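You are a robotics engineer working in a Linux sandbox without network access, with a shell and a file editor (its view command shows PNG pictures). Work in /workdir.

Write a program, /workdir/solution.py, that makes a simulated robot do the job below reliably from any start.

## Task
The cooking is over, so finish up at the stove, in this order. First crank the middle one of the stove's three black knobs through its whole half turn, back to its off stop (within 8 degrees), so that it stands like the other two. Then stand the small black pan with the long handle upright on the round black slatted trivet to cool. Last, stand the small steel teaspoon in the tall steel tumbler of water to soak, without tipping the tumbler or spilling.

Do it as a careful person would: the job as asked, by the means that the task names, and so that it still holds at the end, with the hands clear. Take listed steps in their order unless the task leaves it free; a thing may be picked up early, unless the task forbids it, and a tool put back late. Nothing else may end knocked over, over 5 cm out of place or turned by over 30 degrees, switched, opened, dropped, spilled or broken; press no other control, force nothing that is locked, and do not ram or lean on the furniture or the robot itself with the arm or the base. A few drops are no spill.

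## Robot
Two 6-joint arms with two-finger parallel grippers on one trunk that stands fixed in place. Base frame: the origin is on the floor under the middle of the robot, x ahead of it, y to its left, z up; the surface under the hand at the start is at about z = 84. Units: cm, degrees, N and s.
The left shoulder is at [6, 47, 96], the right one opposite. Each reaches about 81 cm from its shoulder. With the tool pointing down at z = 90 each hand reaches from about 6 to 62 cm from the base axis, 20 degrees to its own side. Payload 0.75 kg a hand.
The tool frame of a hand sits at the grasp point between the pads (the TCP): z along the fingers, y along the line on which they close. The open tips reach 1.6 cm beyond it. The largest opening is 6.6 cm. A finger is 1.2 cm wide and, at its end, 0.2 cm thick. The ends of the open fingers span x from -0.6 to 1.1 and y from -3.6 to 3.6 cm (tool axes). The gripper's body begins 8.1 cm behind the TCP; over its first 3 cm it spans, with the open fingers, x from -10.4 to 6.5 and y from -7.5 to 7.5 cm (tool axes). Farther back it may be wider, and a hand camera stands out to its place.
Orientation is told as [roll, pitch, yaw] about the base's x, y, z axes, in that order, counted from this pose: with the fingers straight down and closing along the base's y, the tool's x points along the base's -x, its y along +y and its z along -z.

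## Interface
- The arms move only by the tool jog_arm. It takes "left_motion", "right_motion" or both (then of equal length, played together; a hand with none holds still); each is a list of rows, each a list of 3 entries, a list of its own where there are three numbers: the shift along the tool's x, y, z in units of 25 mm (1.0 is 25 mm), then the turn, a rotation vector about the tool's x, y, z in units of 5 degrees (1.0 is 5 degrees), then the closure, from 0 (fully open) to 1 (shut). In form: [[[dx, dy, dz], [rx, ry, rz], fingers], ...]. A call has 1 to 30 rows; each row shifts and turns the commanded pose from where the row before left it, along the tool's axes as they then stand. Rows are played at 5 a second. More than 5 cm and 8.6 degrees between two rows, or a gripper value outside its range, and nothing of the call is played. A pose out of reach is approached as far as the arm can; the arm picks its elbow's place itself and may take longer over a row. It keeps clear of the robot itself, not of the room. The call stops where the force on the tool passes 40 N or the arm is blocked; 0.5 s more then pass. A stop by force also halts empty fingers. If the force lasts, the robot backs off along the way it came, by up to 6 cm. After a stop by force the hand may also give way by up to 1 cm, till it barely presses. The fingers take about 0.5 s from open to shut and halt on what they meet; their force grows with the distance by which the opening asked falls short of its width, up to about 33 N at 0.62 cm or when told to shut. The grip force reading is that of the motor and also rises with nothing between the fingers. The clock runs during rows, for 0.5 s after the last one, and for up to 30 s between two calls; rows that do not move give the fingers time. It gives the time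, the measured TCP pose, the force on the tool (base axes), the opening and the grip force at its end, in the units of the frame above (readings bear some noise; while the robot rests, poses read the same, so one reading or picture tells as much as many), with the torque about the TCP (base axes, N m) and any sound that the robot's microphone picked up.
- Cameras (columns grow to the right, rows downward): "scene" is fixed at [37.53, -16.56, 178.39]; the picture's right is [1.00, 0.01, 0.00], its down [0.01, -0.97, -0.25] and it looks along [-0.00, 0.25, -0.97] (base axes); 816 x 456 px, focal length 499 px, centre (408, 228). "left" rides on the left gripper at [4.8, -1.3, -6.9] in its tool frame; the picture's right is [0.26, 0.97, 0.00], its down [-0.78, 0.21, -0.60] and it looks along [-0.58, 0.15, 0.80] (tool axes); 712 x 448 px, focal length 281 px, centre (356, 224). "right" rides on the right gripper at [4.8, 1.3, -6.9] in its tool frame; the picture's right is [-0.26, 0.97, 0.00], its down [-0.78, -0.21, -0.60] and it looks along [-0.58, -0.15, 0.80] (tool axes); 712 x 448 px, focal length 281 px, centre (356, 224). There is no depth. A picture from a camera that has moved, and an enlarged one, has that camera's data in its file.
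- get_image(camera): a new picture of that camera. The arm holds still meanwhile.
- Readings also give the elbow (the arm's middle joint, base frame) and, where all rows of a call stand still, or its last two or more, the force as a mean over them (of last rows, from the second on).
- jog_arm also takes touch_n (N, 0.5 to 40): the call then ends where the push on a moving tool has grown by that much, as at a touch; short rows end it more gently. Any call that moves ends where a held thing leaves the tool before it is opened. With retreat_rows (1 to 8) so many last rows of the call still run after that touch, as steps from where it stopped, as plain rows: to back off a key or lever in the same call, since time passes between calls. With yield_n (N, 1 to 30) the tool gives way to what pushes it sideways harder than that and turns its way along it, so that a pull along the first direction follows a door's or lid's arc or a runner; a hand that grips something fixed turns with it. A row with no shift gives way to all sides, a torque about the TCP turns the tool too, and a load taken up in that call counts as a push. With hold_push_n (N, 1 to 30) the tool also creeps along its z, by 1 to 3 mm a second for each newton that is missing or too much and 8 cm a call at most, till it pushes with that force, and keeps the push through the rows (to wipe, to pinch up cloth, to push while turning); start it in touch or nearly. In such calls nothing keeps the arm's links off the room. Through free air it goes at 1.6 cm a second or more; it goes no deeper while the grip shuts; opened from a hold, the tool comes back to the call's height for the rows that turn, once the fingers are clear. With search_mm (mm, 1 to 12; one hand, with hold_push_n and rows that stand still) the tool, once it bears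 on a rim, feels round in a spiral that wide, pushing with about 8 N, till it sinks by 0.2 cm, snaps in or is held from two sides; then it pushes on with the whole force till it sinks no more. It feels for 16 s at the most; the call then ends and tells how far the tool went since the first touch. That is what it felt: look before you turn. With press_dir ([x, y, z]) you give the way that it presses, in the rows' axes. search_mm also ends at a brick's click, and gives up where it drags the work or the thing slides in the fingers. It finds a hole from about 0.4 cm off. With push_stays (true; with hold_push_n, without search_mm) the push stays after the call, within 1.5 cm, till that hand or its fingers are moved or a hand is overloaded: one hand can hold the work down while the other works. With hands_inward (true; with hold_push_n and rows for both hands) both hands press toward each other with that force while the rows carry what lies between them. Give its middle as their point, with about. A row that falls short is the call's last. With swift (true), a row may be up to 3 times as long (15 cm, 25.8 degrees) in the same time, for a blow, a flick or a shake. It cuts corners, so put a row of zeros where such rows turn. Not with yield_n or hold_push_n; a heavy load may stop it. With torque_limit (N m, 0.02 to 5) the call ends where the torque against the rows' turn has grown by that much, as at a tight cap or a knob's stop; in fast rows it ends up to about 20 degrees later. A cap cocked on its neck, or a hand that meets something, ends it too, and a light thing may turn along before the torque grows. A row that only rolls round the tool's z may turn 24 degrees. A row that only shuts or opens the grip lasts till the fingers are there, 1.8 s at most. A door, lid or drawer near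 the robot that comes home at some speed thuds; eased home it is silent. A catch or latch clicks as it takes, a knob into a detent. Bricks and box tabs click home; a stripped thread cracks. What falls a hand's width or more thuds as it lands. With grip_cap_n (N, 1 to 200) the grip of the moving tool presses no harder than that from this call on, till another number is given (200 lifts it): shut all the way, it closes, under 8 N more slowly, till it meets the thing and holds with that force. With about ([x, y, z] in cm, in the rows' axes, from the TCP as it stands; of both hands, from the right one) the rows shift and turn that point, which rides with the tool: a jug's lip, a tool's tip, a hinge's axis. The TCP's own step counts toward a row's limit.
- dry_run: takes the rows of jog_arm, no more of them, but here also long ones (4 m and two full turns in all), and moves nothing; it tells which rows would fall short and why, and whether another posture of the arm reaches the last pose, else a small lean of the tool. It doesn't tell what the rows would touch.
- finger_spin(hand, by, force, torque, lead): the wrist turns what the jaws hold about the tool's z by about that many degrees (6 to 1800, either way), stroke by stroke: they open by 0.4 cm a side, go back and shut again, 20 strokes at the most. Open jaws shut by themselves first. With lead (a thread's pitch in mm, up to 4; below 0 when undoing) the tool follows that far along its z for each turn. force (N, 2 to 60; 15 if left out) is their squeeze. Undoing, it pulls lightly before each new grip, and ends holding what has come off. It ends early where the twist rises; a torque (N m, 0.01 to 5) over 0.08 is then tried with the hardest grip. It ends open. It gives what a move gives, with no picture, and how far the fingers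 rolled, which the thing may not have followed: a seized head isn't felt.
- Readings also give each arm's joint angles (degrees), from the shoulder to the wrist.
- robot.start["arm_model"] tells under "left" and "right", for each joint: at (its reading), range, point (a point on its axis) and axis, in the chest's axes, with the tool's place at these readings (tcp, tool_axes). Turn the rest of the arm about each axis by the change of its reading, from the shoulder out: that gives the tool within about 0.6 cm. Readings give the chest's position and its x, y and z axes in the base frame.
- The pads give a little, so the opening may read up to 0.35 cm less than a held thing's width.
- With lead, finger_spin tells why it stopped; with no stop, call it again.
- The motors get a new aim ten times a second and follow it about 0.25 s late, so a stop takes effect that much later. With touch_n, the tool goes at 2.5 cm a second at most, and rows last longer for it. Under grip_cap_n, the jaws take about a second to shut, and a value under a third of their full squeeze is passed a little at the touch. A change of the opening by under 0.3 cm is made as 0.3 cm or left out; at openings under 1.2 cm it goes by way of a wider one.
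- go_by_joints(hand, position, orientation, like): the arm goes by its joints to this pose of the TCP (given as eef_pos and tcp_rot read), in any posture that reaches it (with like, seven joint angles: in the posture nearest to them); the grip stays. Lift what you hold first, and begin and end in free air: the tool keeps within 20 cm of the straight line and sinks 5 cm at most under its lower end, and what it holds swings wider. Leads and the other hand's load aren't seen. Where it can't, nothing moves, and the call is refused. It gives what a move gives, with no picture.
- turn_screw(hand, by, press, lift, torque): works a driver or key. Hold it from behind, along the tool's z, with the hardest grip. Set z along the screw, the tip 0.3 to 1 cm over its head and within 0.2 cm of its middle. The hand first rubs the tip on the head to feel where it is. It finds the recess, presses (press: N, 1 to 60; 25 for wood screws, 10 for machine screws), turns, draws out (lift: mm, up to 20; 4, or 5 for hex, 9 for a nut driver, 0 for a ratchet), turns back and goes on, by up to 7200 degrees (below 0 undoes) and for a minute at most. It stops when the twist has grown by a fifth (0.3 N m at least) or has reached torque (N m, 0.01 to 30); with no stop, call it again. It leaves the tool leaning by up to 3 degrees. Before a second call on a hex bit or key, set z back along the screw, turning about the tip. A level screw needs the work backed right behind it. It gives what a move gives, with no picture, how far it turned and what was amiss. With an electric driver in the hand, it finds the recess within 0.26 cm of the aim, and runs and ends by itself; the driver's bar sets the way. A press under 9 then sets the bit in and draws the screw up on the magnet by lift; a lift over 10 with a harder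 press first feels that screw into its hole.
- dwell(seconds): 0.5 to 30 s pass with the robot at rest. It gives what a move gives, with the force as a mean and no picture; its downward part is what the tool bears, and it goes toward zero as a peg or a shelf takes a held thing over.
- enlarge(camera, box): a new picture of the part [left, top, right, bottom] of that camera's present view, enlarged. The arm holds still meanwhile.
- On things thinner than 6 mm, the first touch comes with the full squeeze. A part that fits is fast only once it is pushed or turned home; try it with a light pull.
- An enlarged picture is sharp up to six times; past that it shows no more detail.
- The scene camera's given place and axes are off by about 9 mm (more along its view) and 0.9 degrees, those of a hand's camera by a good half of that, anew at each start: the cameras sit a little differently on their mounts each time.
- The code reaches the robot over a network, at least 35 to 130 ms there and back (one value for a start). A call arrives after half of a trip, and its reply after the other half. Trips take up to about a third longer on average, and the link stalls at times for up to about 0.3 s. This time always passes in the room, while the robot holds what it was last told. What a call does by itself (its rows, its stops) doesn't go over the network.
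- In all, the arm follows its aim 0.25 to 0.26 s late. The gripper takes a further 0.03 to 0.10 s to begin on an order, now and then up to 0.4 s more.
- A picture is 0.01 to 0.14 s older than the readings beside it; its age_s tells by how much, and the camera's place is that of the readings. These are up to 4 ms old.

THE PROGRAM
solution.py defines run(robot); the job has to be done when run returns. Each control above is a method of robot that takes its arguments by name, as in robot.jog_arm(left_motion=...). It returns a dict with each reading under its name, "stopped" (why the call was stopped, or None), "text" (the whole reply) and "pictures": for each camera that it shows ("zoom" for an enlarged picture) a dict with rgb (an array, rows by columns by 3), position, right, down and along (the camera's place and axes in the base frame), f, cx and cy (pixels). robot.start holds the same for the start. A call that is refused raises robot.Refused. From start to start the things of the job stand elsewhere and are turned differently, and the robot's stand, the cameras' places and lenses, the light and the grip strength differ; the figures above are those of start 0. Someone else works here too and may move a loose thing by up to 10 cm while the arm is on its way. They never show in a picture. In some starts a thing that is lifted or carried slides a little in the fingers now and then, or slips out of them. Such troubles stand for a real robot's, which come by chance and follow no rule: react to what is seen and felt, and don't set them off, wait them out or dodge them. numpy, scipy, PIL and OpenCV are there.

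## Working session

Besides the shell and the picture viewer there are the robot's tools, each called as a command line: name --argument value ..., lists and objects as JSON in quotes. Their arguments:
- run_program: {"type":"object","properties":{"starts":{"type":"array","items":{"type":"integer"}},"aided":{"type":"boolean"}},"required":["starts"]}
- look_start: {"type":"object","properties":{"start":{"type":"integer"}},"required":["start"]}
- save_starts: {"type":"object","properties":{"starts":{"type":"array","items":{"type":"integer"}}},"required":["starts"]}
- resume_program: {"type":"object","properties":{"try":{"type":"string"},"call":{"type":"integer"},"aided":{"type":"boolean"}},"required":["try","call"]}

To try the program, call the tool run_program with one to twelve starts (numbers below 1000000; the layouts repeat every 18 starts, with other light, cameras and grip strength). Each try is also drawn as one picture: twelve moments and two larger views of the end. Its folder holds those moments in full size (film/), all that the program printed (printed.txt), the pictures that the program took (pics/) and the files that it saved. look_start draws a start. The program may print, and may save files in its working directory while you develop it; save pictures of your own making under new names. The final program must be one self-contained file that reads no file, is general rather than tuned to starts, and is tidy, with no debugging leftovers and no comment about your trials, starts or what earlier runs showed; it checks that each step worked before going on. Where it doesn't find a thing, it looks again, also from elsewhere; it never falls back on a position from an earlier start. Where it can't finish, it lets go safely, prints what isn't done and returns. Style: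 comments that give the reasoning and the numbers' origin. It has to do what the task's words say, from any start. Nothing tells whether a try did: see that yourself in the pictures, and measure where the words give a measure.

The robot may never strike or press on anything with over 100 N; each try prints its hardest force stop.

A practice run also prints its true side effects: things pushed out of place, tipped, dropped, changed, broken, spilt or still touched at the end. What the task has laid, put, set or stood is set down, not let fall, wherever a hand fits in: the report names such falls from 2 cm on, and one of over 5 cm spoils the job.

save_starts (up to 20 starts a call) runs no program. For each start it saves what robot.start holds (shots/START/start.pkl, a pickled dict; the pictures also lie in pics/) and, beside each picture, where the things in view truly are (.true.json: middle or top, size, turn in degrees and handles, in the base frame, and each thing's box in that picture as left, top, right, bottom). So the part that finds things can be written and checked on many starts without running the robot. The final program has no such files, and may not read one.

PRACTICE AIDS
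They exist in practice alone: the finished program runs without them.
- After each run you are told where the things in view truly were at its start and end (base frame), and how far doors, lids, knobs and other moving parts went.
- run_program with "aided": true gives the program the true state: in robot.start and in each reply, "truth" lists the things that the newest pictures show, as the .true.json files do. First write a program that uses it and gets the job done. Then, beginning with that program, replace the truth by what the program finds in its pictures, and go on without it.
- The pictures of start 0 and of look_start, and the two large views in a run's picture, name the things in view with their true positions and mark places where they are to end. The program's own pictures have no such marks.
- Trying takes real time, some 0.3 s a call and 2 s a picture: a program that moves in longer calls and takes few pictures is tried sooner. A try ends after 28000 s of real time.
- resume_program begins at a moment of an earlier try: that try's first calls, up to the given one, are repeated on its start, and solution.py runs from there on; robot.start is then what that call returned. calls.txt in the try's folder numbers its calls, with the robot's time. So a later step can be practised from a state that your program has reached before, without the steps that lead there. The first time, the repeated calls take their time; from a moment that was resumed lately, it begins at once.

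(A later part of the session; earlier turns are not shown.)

```bash
cd /workdir && ls -la . src dev tmp | head -120
```

```text
.:
total 80
drwxr-xr-x  9 agent agent  4096 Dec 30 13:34 .
drwxr-xr-x 22 root  root   4096 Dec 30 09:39 ..
drwxr-xr-x  2 agent agent  4096 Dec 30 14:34 dev
drwxr-xr-x  2 agent agent  4096 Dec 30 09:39 pics
drwxr-xr-x 36 agent agent  4096 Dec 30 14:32 runs
drwxr-xr-x 20 agent agent  4096 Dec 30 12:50 shots
-rw-r--r--  1 agent agent 35182 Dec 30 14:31 solution.py
drwxr-xr-x  2 agent agent  4096 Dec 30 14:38 src
drwxr-xr-x  3 agent agent  4096 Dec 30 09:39 start0
drwxr-xr-x  2 agent agent  4096 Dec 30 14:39 tmp

dev:
total 80
drwxr-xr-x 2 agent agent 4096 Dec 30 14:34 .
drwxr-xr-x 9 agent agent 4096 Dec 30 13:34 ..
-rw-r--r-- 1 agent agent 2808 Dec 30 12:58 base.py
-rwxr-xr-x 1 agent agent  115 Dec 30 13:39 build.sh
-rw-r--r-- 1 agent agent  830 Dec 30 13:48 dbg.py
-rw-r--r-- 1 agent agent 1556 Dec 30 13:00 dio.py
-rw-r--r-- 1 agent agent 1612 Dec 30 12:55 e1.py
-rw-r--r-- 1 agent agent  988 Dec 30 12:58 e2.py
-rw-r--r-- 1 agent agent 1234 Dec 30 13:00 e3.py
-rw-r--r-- 1 agent agent 3564 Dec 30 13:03 e4.py
-rw-r--r-- 1 agent agent 1441 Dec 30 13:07 e5.py
-rw-r--r-- 1 agent agent 2225 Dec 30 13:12 e6.py
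-rw-r--r-- 1 agent agent  883 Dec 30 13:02 kin.py
-rw-r--r-- 1 agent agent  618 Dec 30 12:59 mont.py
-rw-r--r-- 1 agent agent 1594 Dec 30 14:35 replay.py
-rw-r--r-- 1 agent agent  368 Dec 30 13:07 travel.py
-rw-r--r-- 1 agent agent 2584 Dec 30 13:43 x1.py
-rw-r--r-- 1 agent agent  716 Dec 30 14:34 x2.py
-rw-r--r-- 1 agent agent 2058 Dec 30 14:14 x3.py
-rw-r--r-- 1 agent agent  372 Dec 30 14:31 x4.py

src:
total 60
drwxr-xr-x 2 agent agent  4096 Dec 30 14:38 .
drwxr-xr-x 9 agent agent  4096 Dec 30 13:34 ..
-rw-r--r-- 1 agent agent  2817 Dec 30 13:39 a_head.py
-rw-r--r-- 1 agent agent  3132 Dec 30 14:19 b_kin.py
-rw-r--r-- 1 agent agent  7509 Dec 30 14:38 c_view.py
-rw-r--r-- 1 agent agent 11890 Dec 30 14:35 d_arm.py
-rw-r--r-- 1 agent agent  4337 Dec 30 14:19 e_knobfind.py
-rw-r--r-- 1 agent agent  7373 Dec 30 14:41 f_things.py
-rw-r--r-- 1 agent agent  4992 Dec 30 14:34 h_knob.py

tmp:
total 20564
drwxr-xr-x 2 agent agent    4096 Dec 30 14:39 .
drwxr-xr-x 9 agent agent    4096 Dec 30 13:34 ..
-rw-r--r-- 1 agent agent     345 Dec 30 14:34 ff.py
-rw-r--r-- 1 agent agent    1113 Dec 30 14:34 ff2.py
-rw-r--r-- 1 agent agent    3559 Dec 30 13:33 fing.py
-rw-r--r-- 1 agent agent    1044 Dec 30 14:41 ft.py
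-rw-r--r-- 1 agent agent     972 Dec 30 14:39 ft2.py
-rw-r--r-- 1 agent agent     397 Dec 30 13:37 k.py
-rw-r--r-- 1 agent agent     700 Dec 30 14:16 kt.py
-rw-r--r-- 1 agent agent     617 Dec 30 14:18 kt2.py
-rw-r--r-- 1 agent agent     880 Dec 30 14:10 lag2.py
-rw-r--r-- 1 agent agent    1144 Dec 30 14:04 lagfit.py
-rw-r--r-- 1 agent agent   42880 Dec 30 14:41 lib.py
-rw-r--r-- 1 agent agent   19572 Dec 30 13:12 log3.pkl
-rw-r--r-- 1 agent agent 1572707 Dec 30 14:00 m.png
-rw-r--r-- 1 agent agent 3617637 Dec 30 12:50 m0.png
-rw-r--r-- 1 agent agent 3442208 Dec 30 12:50 m1.png
-rw-r--r-- 1 agent agent 1458363 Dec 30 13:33 m2.png
-rw-r--r-- 1 agent agent 1788168 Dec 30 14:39 o.png
-rw-r--r-- 1 agent agent     257 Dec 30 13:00 o.py
-rw-r--r-- 1 agent agent     528 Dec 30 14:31 ov.py
-rw-r--r-- 1 agent agent     584 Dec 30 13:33 r1.py
-rw-r--r-- 1 agent agent    4714 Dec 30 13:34 reg.py
-rw-r--r-- 1 agent agent  479252 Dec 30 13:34 reg000.png
-rw-r--r-- 1 agent agent  331095 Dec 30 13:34 reg020.png
-rw-r--r-- 1 agent agent  320909 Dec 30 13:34 reg022.png
-rw-r--r-- 1 agent agent  317381 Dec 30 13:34 reg024.png
-rw-r--r-- 1 agent agent  453966 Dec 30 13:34 reg028.png
-rw-r--r-- 1 agent agent  378486 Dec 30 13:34 reg032.png
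-rw-r--r-- 1 agent agent  345733 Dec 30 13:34 reg038.png
-rw-r--r-- 1 agent agent  336267 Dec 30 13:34 reg040.png
-rw-r--r-- 1 agent agent  336748 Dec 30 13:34 reg044.png
-rw-r--r-- 1 agent agent  343258 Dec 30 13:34 reg047.png
-rw-r--r-- 1 agent agent  352052 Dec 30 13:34 reg049.png
-rw-r--r-- 1 agent agent  350147 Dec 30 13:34 reg058.png
-rw-r--r-- 1 agent agent  380352 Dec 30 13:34 reg060.png
-rw-r--r-- 1 agent agent  431573 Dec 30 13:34 reg066.png
-rw-r--r-- 1 agent agent  370908 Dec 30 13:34 reg069.png
-rw-r--r-- 1 agent agent  357087 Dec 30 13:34 reg075.png
-rw-r--r-- 1 agent agent  342837 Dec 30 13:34 reg083.png
-rw-r--r-- 1 agent agent  343270 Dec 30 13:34 reg085.png
-rw-r--r-- 1 agent agent  455611 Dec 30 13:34 reg092.png
-rw-r--r-- 1 agent agent  368646 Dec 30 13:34 reg095.png
-rw-r--r-- 1 agent agent  377708 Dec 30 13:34 reg100.png
-rw-r--r-- 1 agent agent  386817 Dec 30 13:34 reg102.png
-rw-r--r-- 1 agent agent  388016 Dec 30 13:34 reg105.png
-rw-r--r-- 1 agent agent  403195 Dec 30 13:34 reg107.png
-rw-r--r-- 1 agent agent    1457 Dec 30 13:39 t1.py
-rw-r--r-- 1 agent agent     561 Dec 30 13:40 t2.py
-rw-r--r-- 1 agent agent     495 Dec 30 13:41 t3.py
-rw-r--r-- 1 agent agent     599 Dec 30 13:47 t4.py
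-rw-r--r-- 1 agent agent     674 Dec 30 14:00 t5.py
-rw-r--r-- 1 agent agent     857 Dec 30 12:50 tab.py
-rw-r--r-- 1 agent agent     439 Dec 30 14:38 v.py
```

```bash
cd /workdir && cat src/a_head.py src/b_kin.py src/c_view.py
```

```text
"""Finish up at the stove: middle knob off, pan onto the trivet, teaspoon into the tumbler.

The arms are soft and their readings are some degrees off, so nothing is done on readings alone.
The scene camera gives a plan of the counter. Each picture of a hand camera is matched to the
counter's grain in that plan, which tells where the hand really is, and the things are found in
the same pictures by their outlines. All places are in the plan's frame (nearly the base frame),
in cm and degrees. The sizes of the things and of the fingers were measured in enlarged pictures.
"""
import itertools

import cv2
import numpy as np
from scipy.ndimage import map_coordinates
from scipy.optimize import least_squares
from scipy.spatial.transform import Rotation

COUNTER = 84.0                     # height of the work surface, from the robot's description
X, Y, UP = np.eye(3)
DOWN = np.diag([-1.0, 1.0, -1.0])  # the tool's axes at roll, pitch and yaw 0


class Trouble(Exception):
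    """An attempt cannot go on; the text says why."""


# ---------------------------------------------------------------------------------- geometry

def unit(v):
    return np.asarray(v, float) / np.linalg.norm(v)


def rotation(vector):
    """The matrix of a rotation vector in degrees (or of a stack of them)."""
    return Rotation.from_rotvec(vector, degrees=True).as_matrix()


def rotation_vector(matrix):
    return Rotation.from_matrix(matrix).as_rotvec(degrees=True)


def heading(azimuth, dip=0.0):
    """The unit vector at this azimuth (from x toward y), pointing dip below the level."""
    a, d = np.radians([azimuth, dip])
    return np.array([np.cos(a) * np.cos(d), np.sin(a) * np.cos(d), -np.sin(d)])


def azimuth_of(v):
    return np.degrees(np.arctan2(v[1], v[0]))


def wrapped(degrees):
    return (degrees + 180) % 360 - 180


def level_distance(a, b):
    return np.linalg.norm((np.asarray(a) - b)[..., :2], axis=-1)


def pointing(azimuth, dip, roll=0.0):
    """Tool axes with the fingers along that heading; at roll 0 the camera is underneath."""
    z, y = heading(azimuth, dip), heading(azimuth + 90)
    return np.column_stack([np.cross(y, z), y, z]) @ rotation(roll * UP)


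def circle(centre, radius, count=24):
    return centre + radius * np.array([heading(a) for a in np.arange(count) * 360 / count])


def climb(score, mean, spread, samples, rounds):
    """The best point of a bumpy score(points, round): sample, keep the best, narrow down."""
    random = np.random.default_rng(0)
    covariance = np.diag(np.square(spread))
    for index in range(rounds):
        points = random.multivariate_normal(mean, covariance, samples)
        best = points[np.argsort(-score(points, index))[:samples // 15]]
        mean, covariance = best.mean(0), 0.8 * np.cov(best.T) + 0.2 * covariance
    return mean


# -------------------------------------------------------------------------------- kinematics

# From robot.start["arm_model"]: shoulder to elbow, elbow to wrist, wrist to TCP, and the angle
# by which the elbow stands off the upper arm's axis. The third of the seven joints stays at 0.
UPPER_ARM, FOREARM, HAND, ELBOW_OFFSET = 30.59, 30.0, 20.0, 11.25
JOINT_RANGE = np.array([[-175, -104, 2, -170, -105, -165], [175, 70, 178, 170, 126, 165]])
SIDES = {"left": 1, "right": -1}


def shoulder(side):
    return np.array([6.0, 47.0 * SIDES[side], 96.0])


def stretch(side, place, axes):
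    """How far the wrist is from the shoulder; the straight arm has 60.6 cm."""
    return np.linalg.norm(place - HAND * axes[:, 2] - shoulder(side))


def joints_for(side, place, axes):
    """The six joint angles for a pose, with the elbow up and the wrist bent the positive way."""
    wrist = place - HAND * axes[:, 2] - shoulder(side)
    span = min(np.linalg.norm(wrist), UPPER_ARM + FOREARM - 1e-3)
    line = np.degrees(np.arctan2(np.hypot(wrist[0], wrist[1]), wrist[2]))
    upper, fore = (np.degrees(np.arccos((a * a + span * span - b * b) / (2 * a * span)))
                   for a, b in ((UPPER_ARM, FOREARM), (FOREARM, UPPER_ARM)))
    swing, lift = azimuth_of(wrist), line - upper - ELBOW_OFFSET
    forearm = rotation(swing * UP) @ rotation((line + fore) * Y)
    twist, bend, roll = Rotation.from_matrix(forearm.T @ axes).as_euler("ZYZ", degrees=True)
    mirror = -SIDES[side]
    return np.array([mirror * swing, lift, line + fore - lift, mirror * twist, bend, mirror * roll])


def pose_for(side, joints):
    swing, lift, elbow, twist, bend, roll = joints
    mirror = -SIDES[side]
    plane = rotation(mirror * swing * UP)
    upper, fore = plane @ rotation((lift + ELBOW_OFFSET) * Y), plane @ rotation((lift + elbow) * Y)
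    axes = fore @ Rotation.from_euler("ZYZ", [mirror * twist, bend, mirror * roll], degrees=True).as_matrix()
    return shoulder(side) + UPPER_ARM * upper[:, 2] + FOREARM * fore[:, 2] + HAND * axes[:, 2], axes


def lags(side, joints):
    """By how many degrees each joint trails its command while it falls, and while it rises.

    Read off the joint angles after moves either way. The shoulder's sag and friction grow with
    the lever of the arm's weight, for which the middle of the hand stands here.
    """
    place, axes = pose_for(side, joints)
    lever = level_distance(place - HAND / 2 * axes[:, 2], shoulder(side))
    return np.array([[-0.17, -0.25 - 0.045 * lever, -0.8, -0.3, -0.25, -0.33],
                     [0.17, 0.4 - 0.012 * lever, 0.08, 0.3, 0.25, 0.28]])


def strain(side, place, axes):
    """0 for a comfortable pose, 1 or more for one that is not to be used.

    A nearly straight elbow shows its friction as a force that stops calls, a nearly straight
    wrist whirls its two rolling joints, and every joint needs room for corrections.
    """
    joints = joints_for(side, place, axes)
    room = np.minimum(joints - JOINT_RANGE[0], JOINT_RANGE[1] - joints).min()
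    return max(0, (stretch(side, place, axes) - 55) / 4, (25 - joints[4]) / 15, (16 - room) / 10)


# ---------------------------------------------------------------------------------- pictures

def blur(image, sigma):
    return cv2.GaussianBlur(image, (0, 0), sigma)


def masked_blur(image, valid, sigma):
    weight = valid.astype(np.float32)
    return blur(image * weight, sigma) / (blur(weight, sigma) + 1e-4)


def pick(image, pixels):
    """The image's values at any array of (column, row) pairs."""
    return map_coordinates(image, np.moveaxis(pixels, -1, 0)[::-1], order=1, mode="nearest")


class View:
    """A picture with its camera. Brightness is kept as a logarithm, so exposure drops out."""

    def __init__(self, picture):
        self.rgb = np.asarray(picture["rgb"], np.float32)
        self.grey = np.log(self.rgb.mean(2) + 8)
        self.clear = np.ones_like(self.grey)
        self.place = np.array(picture["position"], float)
        self.axes = np.column_stack([picture["right"], picture["down"], picture["along"]])
        self.focal = picture["f"]
        self.centre = np.array([picture["cx"], picture["cy"]]) - 0.5

    def pixels(self, points):
        local = (points - self.place) @ self.axes
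        return np.clip(self.centre + self.focal * local[..., :2] / np.maximum(local[..., 2:], 1e-2), -2e4, 2e4)

    def ray(self, pixel):
        return unit(self.axes @ np.append((pixel - self.centre) / self.focal, 1))

    def hide(self, points):
        """Leave out what the hull of these points covers."""
        ahead = points[(points - self.place) @ self.axes[:, 2] > 0.5]
        if len(ahead) > 2:
            cv2.fillConvexPoly(self.clear, cv2.convexHull(self.pixels(ahead).astype(np.int32)), 0)

    def sample(self, points):
        """The brightness at a grid of points, and where it is seen."""
        pixels = self.pixels(points).astype(np.float32)
        return (cv2.remap(self.grey, pixels, None, cv2.INTER_LINEAR),
                cv2.remap(self.clear, pixels, None, cv2.INTER_LINEAR) > 0.99)


def plane_grid(box, height, cell):
    """Points on a level plane; box is (least x, least y, most x, most y), rows run along x."""
    x, y = np.meshgrid(np.arange(box[0], box[2], cell), np.arange(box[1], box[3], cell), indexing="ij")
    return np.stack([x, y, np.full_like(x, height)], -1)


def scene_view(robot):
    """The scene camera's picture at twice its size, put together from its enlarged quarters."""
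    plain = robot.get_image(camera="scene")["pictures"]["scene"]
    height, width = (size // 2 for size in plain["rgb"].shape[:2])
    whole = np.zeros((4 * height, 4 * width, 3), np.float32)
    for top, left in itertools.product((0, height), (0, width)):
        part = robot.enlarge(camera="scene", box=[left, top, left + width, top + height])["pictures"]["zoom"]["rgb"]
        gain = np.median(plain["rgb"][top:top + height, left:left + width]) / max(np.median(part), 1)  # each has its own exposure
        whole[2 * top:2 * (top + height), 2 * left:2 * (left + width)] = np.where(part > 240, part, part * gain)
    return View({**plain, "rgb": whole, "f": 2 * plain["f"], "cx": 2 * plain["cx"], "cy": 2 * plain["cy"]})


class Plan:
    """The counter's grain from above, against which the hand cameras find their true pose."""

    BOX = (24, -45, 80, 55)  # the part of the counter that the hands reach
    CELL = 0.125             # about one pixel of a twice enlarged scene picture
    PATCH = 14               # half a patch, in cells: 3.6 cm hold a few streaks of the grain

    def __init__(self, view):
        self.points = plane_grid(self.BOX, COUNTER, self.CELL)
        self.grain = self.grain_of(*view.sample(self.points), 0.9)

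    @staticmethod
    def grain_of(grey, seen, fineness):
        """Fine detail at even contrast; glare (over 225 of 255) shows no grain."""
        seen = seen & (grey < np.log(225 + 8))
        detail = masked_blur(grey, seen, fineness) - masked_blur(grey, seen, 4)
        contrast = np.sqrt(masked_blur(detail * detail, seen, 8) + 0.02 ** 2)
        return np.tanh(detail / contrast / 1.5) * seen

    def matches(self, view, reach, fineness):
        """Patches of counter in the view, each with its likeness to the plan at every offset."""
        grey, seen = view.sample(self.points)
        distance = np.linalg.norm(self.points - view.place, axis=-1)
        seen &= (distance < 42) & (view.place[2] - COUNTER > 0.22 * distance)  # farther or flatter is a smear
        grain, half = self.grain_of(grey, seen, fineness), self.PATCH
        cover = cv2.blur((grain * self.grain != 0).astype(np.float32), (2 * half + 1,) * 2)
        cells = np.argwhere(cover[half:-half:half, half:-half:half] > 0.6) * half + half
        cells = cells[np.random.default_rng(0).permutation(len(cells))[:160]]
        padded, surfaces = np.pad(self.grain, reach), []
        for i, j in cells:
            patch = grain[i - half:i + half + 1, j - half:j + half + 1]
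            window = padded[i - half:i + half + 1 + 2 * reach, j - half:j + half + 1 + 2 * reach]
            energy = cv2.matchTemplate(window * window, np.ones_like(patch), cv2.TM_CCORR).clip(20)
            likeness = cv2.matchTemplate(window, patch, cv2.TM_CCORR) / np.sqrt(energy * np.sum(patch * patch) + 1e-3)
            surfaces.append(np.maximum(likeness, 0) ** 2)
        return self.points[cells[:, 0], cells[:, 1]], np.array(surfaces)

    def register(self, view, pivot, cm, degrees):
        """The shift and the turn about pivot that lay the view on the plan, or None.

        cm and degrees say how wrong the view's pose may be. A streak fixes a patch only across
        itself, so no patch is matched alone: the pose is sought that suits all of them at once.
        """
        spread = np.repeat([cm, degrees], 3)
        place, axes, best = view.place, view.axes, np.zeros(6)
        for narrowing in (1, 0.35, 0.12):
            reach = int(narrowing * 2 * (cm + 25 * np.radians(degrees)) / self.CELL) + 3
            points, surfaces = self.matches(view, reach, 1.3 if narrowing == 1 else 0.9)
            if len(points) < 10:
                break
            rays = (points - view.place) @ view.axes

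            def likeness(poses, stack):
                turns = rotation(poses[:, 3:])
                eyes = (pivot + poses[:, :3] + turns @ (place - pivot))[:, None]
                ways = rays @ (turns @ axes).transpose(0, 2, 1)
                hits = eyes[..., :2] + ways[..., :2] * (COUNTER - eyes[..., 2:]) / np.minimum(ways[..., 2:], -1e-3)
                rows, columns = np.moveaxis((hits - points[:, :2]) / self.CELL + reach, -1, 0)
                patches = np.broadcast_to(np.arange(len(points)), rows.shape)
                return map_coordinates(stack, [patches, rows, columns], order=1)

            def score(poses, index):
                smear = reach / 12 * 0.7 ** index
                stack = np.array([blur(s, smear) for s in surfaces]) if smear > 0.5 else surfaces
                return likeness(poses, stack).sum(1) - 0.15 * np.square(poses / spread).sum(1)

            best = climb(score, best, spread * narrowing, 1500 if narrowing == 1 else 450, 14)
            turn = rotation(best[3:])
            view.place, view.axes = pivot + best[:3] + turn @ (place - pivot), turn @ axes
        else:
            fits = likeness(best[None], surfaces)[0]
            self.quality = len(fits), fits.mean(), (fits > 0.3).sum()
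            if (fits > 0.3).sum() >= max(6, 0.2 * len(fits)):
                return best[:3], turn
        view.place, view.axes = place, axes
        return None
```

```bash
cd /workdir && cat src/d_arm.py
```

```text
# ------------------------------------------------------------------------------------- an arm

OPENING = 6.6  # the largest gap between the fingers
TIP = 1.6      # how far the fingertips reach beyond the TCP


def finger_hulls(gap):
    """Corner points (tool axes) round each finger as its camera sees it, with a margin."""
    corners = np.array([[0.65, -0.1, 1.75], [0.65, 0.35, 1.75], [-0.65, -0.1, 1.75], [1.5, 2.0, -2.2],
                        [2.4, 0.5, -3.8], [2.4, 2.3, -3.8], [2.5, 0.5, -5.0], [2.5, 3.2, -5.0],
                        [-3.5, 0.5, -6.9], [-3.5, 3.2, -6.9]]) + Y * gap / 2
    return corners, corners * [1, -1, 1]


def finger_edges(gap):
    """The straight edges (tool axes) that outline the fingertips, each with a point inside."""
    edges = np.array([[[0.51, 0.15, TIP], [1.12, 1.42, TIP - 3]],     # the ridge of the back
                      [[-0.51, 0.0, TIP], [-2.19, 0.46, TIP - 5]],    # the far edge of the pad
                      [[-0.51, 0.0, TIP], [0.51, 0.0, TIP]]]) + Y * gap / 2
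    inside = np.array([0.3, 0.2 + gap / 2, 0.0])
    return [(edge * mirror, inside * mirror) for mirror in ([1, 1, 1], [1, -1, 1]) for edge in edges]


class Arm:
    """Moves one hand to poses in the plan's frame, making up for friction and false readings."""

    def __init__(self, robot, side):
        self.robot, self.side = robot, side
        self.take(robot.start)
        place, axes = self.read
        camera = View(robot.start["pictures"][side])
        self.given_seat = axes.T @ (camera.place - place), axes.T @ camera.axes  # the camera in tool axes
        self.seat = None  # the same as measured
        self.closure = 0.0
        self.sag = np.zeros(6)  # what the joints miss beyond their lags: under a load, or after a stop
        self.command = self.command_for(joints_for(side, *self.read))
        # The true pose is the read one shifted, tilted (base axes) and rolled about the fingers.
        self.shift, self.tilt, self.roll = np.zeros(3), np.eye(3), np.eye(3)
        self.last_fix = None  # the pose at which these were last measured

    def take(self, reply):
        self.reading = reply
        turn = Rotation.from_euler("xyz", reply[self.side + "_tcp_rot"], degrees=True)
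        self.read = np.array(reply[self.side + "_eef_pos"], float), turn.as_matrix() @ DOWN
        self.gap = reply[self.side + "_finger_gap"]

    def pose(self):
        place, axes = self.read
        return place + self.shift, self.tilt @ axes @ self.roll

    def joints(self, place, axes):
        """The joint readings at which the hand truly has this pose."""
        return joints_for(self.side, place - self.shift, self.tilt.T @ axes @ self.roll.T)

    def strain(self, place, axes):
        return strain(self.side, place - self.shift, self.tilt.T @ axes @ self.roll.T)

    def command_for(self, joints, sense=0):
        """The pose to command for these joint angles; sense is 1 for a joint on the rise, -1 for
        one that falls, and 0 for one that is to stay."""
        falling, rising = lags(self.side, joints) + self.sag
        return pose_for(self.side, joints + (rising + falling) / 2 + sense * (rising - falling) / 2)

    def play(self, commands, **options):
        """Send the tool through these commanded poses; False if the robot stopped on the way."""
        rows = []
        for place, axes in commands:
            start, now = self.command
            turn = rotation_vector(now.T @ axes)
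            count = int(max(np.linalg.norm(place - start) / 4.8, np.linalg.norm(turn) / 8.3)) + 1  # a row's limits
            for _ in range(count):
                rows.append([(now.T @ (place - start) / count / 2.5).tolist(), (turn / count / 5).tolist(), self.closure])
                now = now @ rotation(turn / count)
            self.command = place, axes
        for first in range(0, len(rows), 30):
            self.take(self.robot.jog_arm(**{self.side + "_motion": rows[first:first + 30]}, **options))
            if self.reading["stopped"]:
                log(self.side, "STOP", self.reading["stopped"], self.reading[self.side + "_ft_force"])
                self.command = self.command_for(joints_for(self.side, *self.read))  # the robot now holds it there
                return False
        return True

    def follow(self, path, free=True, **options):
        """Go through the poses of path, each joint commanded ahead by its lag.

        A joint sticks as long as its command lies between its two lags, so the command leads it
        on the side to which it moves and returns to the middle at the end, where nothing creeps.
        Where the way was free, what a joint still misses is made up for in later moves.
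        """
        now, sense, commands = joints_for(self.side, *self.read), np.zeros(6), []
        for pose in path:
            aim = self.joints(*pose)
            moves = np.abs(aim - now) > 0.07
            sense, now = np.where(moves, np.sign(aim - now), sense), np.where(moves, aim, now)
            commands.append(self.command_for(now, sense))
        if not self.play(commands + commands[-1:] * 2 + [self.command_for(now)], **options):
            return False
        if free:
            missing = np.clip(now - joints_for(self.side, *self.read), -2, 2)
            self.sag = np.clip(self.sag + 0.6 * np.abs(sense) * missing, -5, 5)
        return True

    def line_to(self, place, axes, step):
        start, now = self.pose()
        turn = rotation_vector(now.T @ axes)
        count = int(max(np.linalg.norm(place - start) / step, np.linalg.norm(turn) / min(7, 4 * step))) + 1
        return [(start + (place - start) * k / count, now @ rotation(turn * k / count)) for k in range(1, count + 1)]

    def move(self, place, axes=None, within=0.5, step=2.0, tries=4, **options):
        """Go straight to a pose, step cm a row, and correct till it is within so many cm."""
        axes = self.pose()[1] if axes is None else axes
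        for _ in range(tries):
            arrived = self.follow(self.line_to(place, axes, step), **options)
            miss = np.linalg.norm(self.pose()[0] - place)
            log(self.side, " move", place, "miss", self.pose()[0] - place, rotation_vector(axes.T @ self.pose()[1]), "sag", self.sag, "F", self.reading[self.side + "_ft_force"])
            if not arrived or miss < within:
                return arrived
        return True

    def swing(self, place, axes):
        """Go by the joints, through free air; this also unwinds the wrist."""
        joints = self.joints(place, axes)
        self.sag = np.zeros(6)
        command = self.command_for(joints)
        try:
            self.take(self.robot.go_by_joints(
                hand=self.side, position=command[0].tolist(), like=np.insert(joints, 2, 0).tolist(),
                orientation=Rotation.from_matrix(command[1] @ DOWN).as_euler("xyz", degrees=True).tolist()))
        except self.robot.Refused:
            log(self.side, "REFUSED swing", place)
            self.move(place, axes, within=2)
            return
        self.command = self.command_for(joints_for(self.side, *self.read)) if self.reading["stopped"] else command
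        log(self.side, "swing", self.reading["t"], place, self.pose()[0] - place, self.reading["stopped"], self.reading[self.side + "_joint angles"])

    def set_gap(self, gap, **options):
        self.closure = float(np.clip(1 - gap / OPENING, 0, 1))
        return self.play([self.command] * 2, **options)

    def picture(self):
        """The hand camera's view, placed by the best known pose, with the fingers left out."""
        self.reply = self.robot.get_image(camera=self.side)
        view = View(self.reply["pictures"][self.side])
        read_axes = Rotation.from_matrix(view.axes @ self.given_seat[1].T).as_matrix()
        self.read = view.place - read_axes @ self.given_seat[0], read_axes  # a picture comes without readings
        (place, axes), seat = self.pose(), self.seat or self.given_seat
        view.place, view.axes = place + axes @ seat[0], axes @ seat[1]
        for hull in finger_hulls(self.gap):
            view.hide(place + hull @ axes.T)
        view.clear = cv2.erode(view.clear, np.ones((9, 9)))
        return view

    def find_fingers(self):
        """Measure how the camera sits from the outline of the dark, open fingers before a bright
        wall. Its given place may be over 1 cm off, which is more than a grip forgives."""
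        view = View(self.robot.get_image(camera=self.side)["pictures"][self.side])
        view.place, view.axes = self.given_seat
        points, outward = [], []
        for edge, inside in finger_edges(self.gap):
            first, last = view.pixels(edge)
            normal = unit([last[1] - first[1], first[0] - last[0]])
            count = 3 + int(4 * np.linalg.norm(edge[1] - edge[0]))
            points += list(np.linspace(edge[0], edge[1], count + 2)[1:-1])
            outward += [normal * np.sign(normal @ (first - view.pixels(inside)))] * count
        points, outward = np.array(points), np.array(outward)

        def outline(errors):  # each error is a shift and a turn of the camera, in tool axes
            return view.pixels(view.place + (points - view.place - errors[..., None, :3]) @ rotation(errors[..., 3:]))

        def contrast(pixels, width):  # in plain brightness, where no facet's edge rivals the outline
            grey = blur(view.rgb.mean(2) / np.percentile(view.rgb, 75), width / 1.5)
            return pick(grey, pixels + width * outward) - pick(grey, pixels - width * outward)

        error = climb(lambda errors, index: contrast(outline(errors), max(3, 14 * 0.85 ** index)).mean(1)
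                      - 0.002 * np.square(errors[:, 3:]).sum(1), np.zeros(6), [0.7] * 6, 2000, 16)
        for reach in (9, 4):  # then each point finds its edge, and the error is fitted to those
            across = outline(error) + np.arange(-reach, reach, 0.25)[:, None, None] * outward
            steps = contrast(across, 1.2)
            edges = across[steps.argmax(0), np.arange(len(points))]
            fit = least_squares(lambda e: np.r_[np.sum((outline(e) - edges) * outward, 1), 1.2 * e[3:]], error, loss="soft_l1")
            error = fit.x
        log(self.side, "fingers", error, np.mean((np.abs(fit.fun[:-3]) < 1.5) & (steps.max(0) > 0.1)), np.median(np.abs(fit.fun)))
        if np.mean((np.abs(fit.fun[:-3]) < 1.5) & (steps.max(0) > 0.1)) > 0.85:
            self.seat = view.place + error[:3], rotation(error[3:]) @ view.axes

    def look(self, plan, hulls=()):
        """Take a picture and learn the true pose from the grain in it; hulls cover raised things."""
        view, (place, axes) = self.picture(), self.pose()
        clear = view.clear.copy()
        for hull in hulls:
            view.hide(hull)
        cm, degrees = 1.6, 3.2  # the scene camera's and the readings' errors together
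        fix = None
        if self.last_fix is not None:  # the errors change slowly with the posture
            way = np.linalg.norm(place - self.last_fix[0]) + np.linalg.norm(rotation_vector(axes.T @ self.last_fix[1])) / 4
            fix = plan.register(view, place, min(0.25 + way / 100, 0.7), min(0.6 + way / 35, 2.0))
        fix = fix or plan.register(view, place, cm, degrees)
        view.clear, view.fixed = clear, fix is not None
        if fix:
            place, axes = place + fix[0], fix[1] @ axes
            read_place, read_axes = self.read
            self.shift, self.last_fix = place - read_place, (place, axes)
            self.roll = rotation(rotation_vector(read_axes.T @ axes) * UP)
            self.tilt = axes @ self.roll.T @ read_axes.T
        log(self.side, "look", self.reading["t"], "fix", fix and (fix[0], rotation_vector(fix[1])), "shift", self.shift, "tilt", rotation_vector(self.tilt), "roll", rotation_vector(self.roll)[2], getattr(plan, "quality", None))
        return view
```

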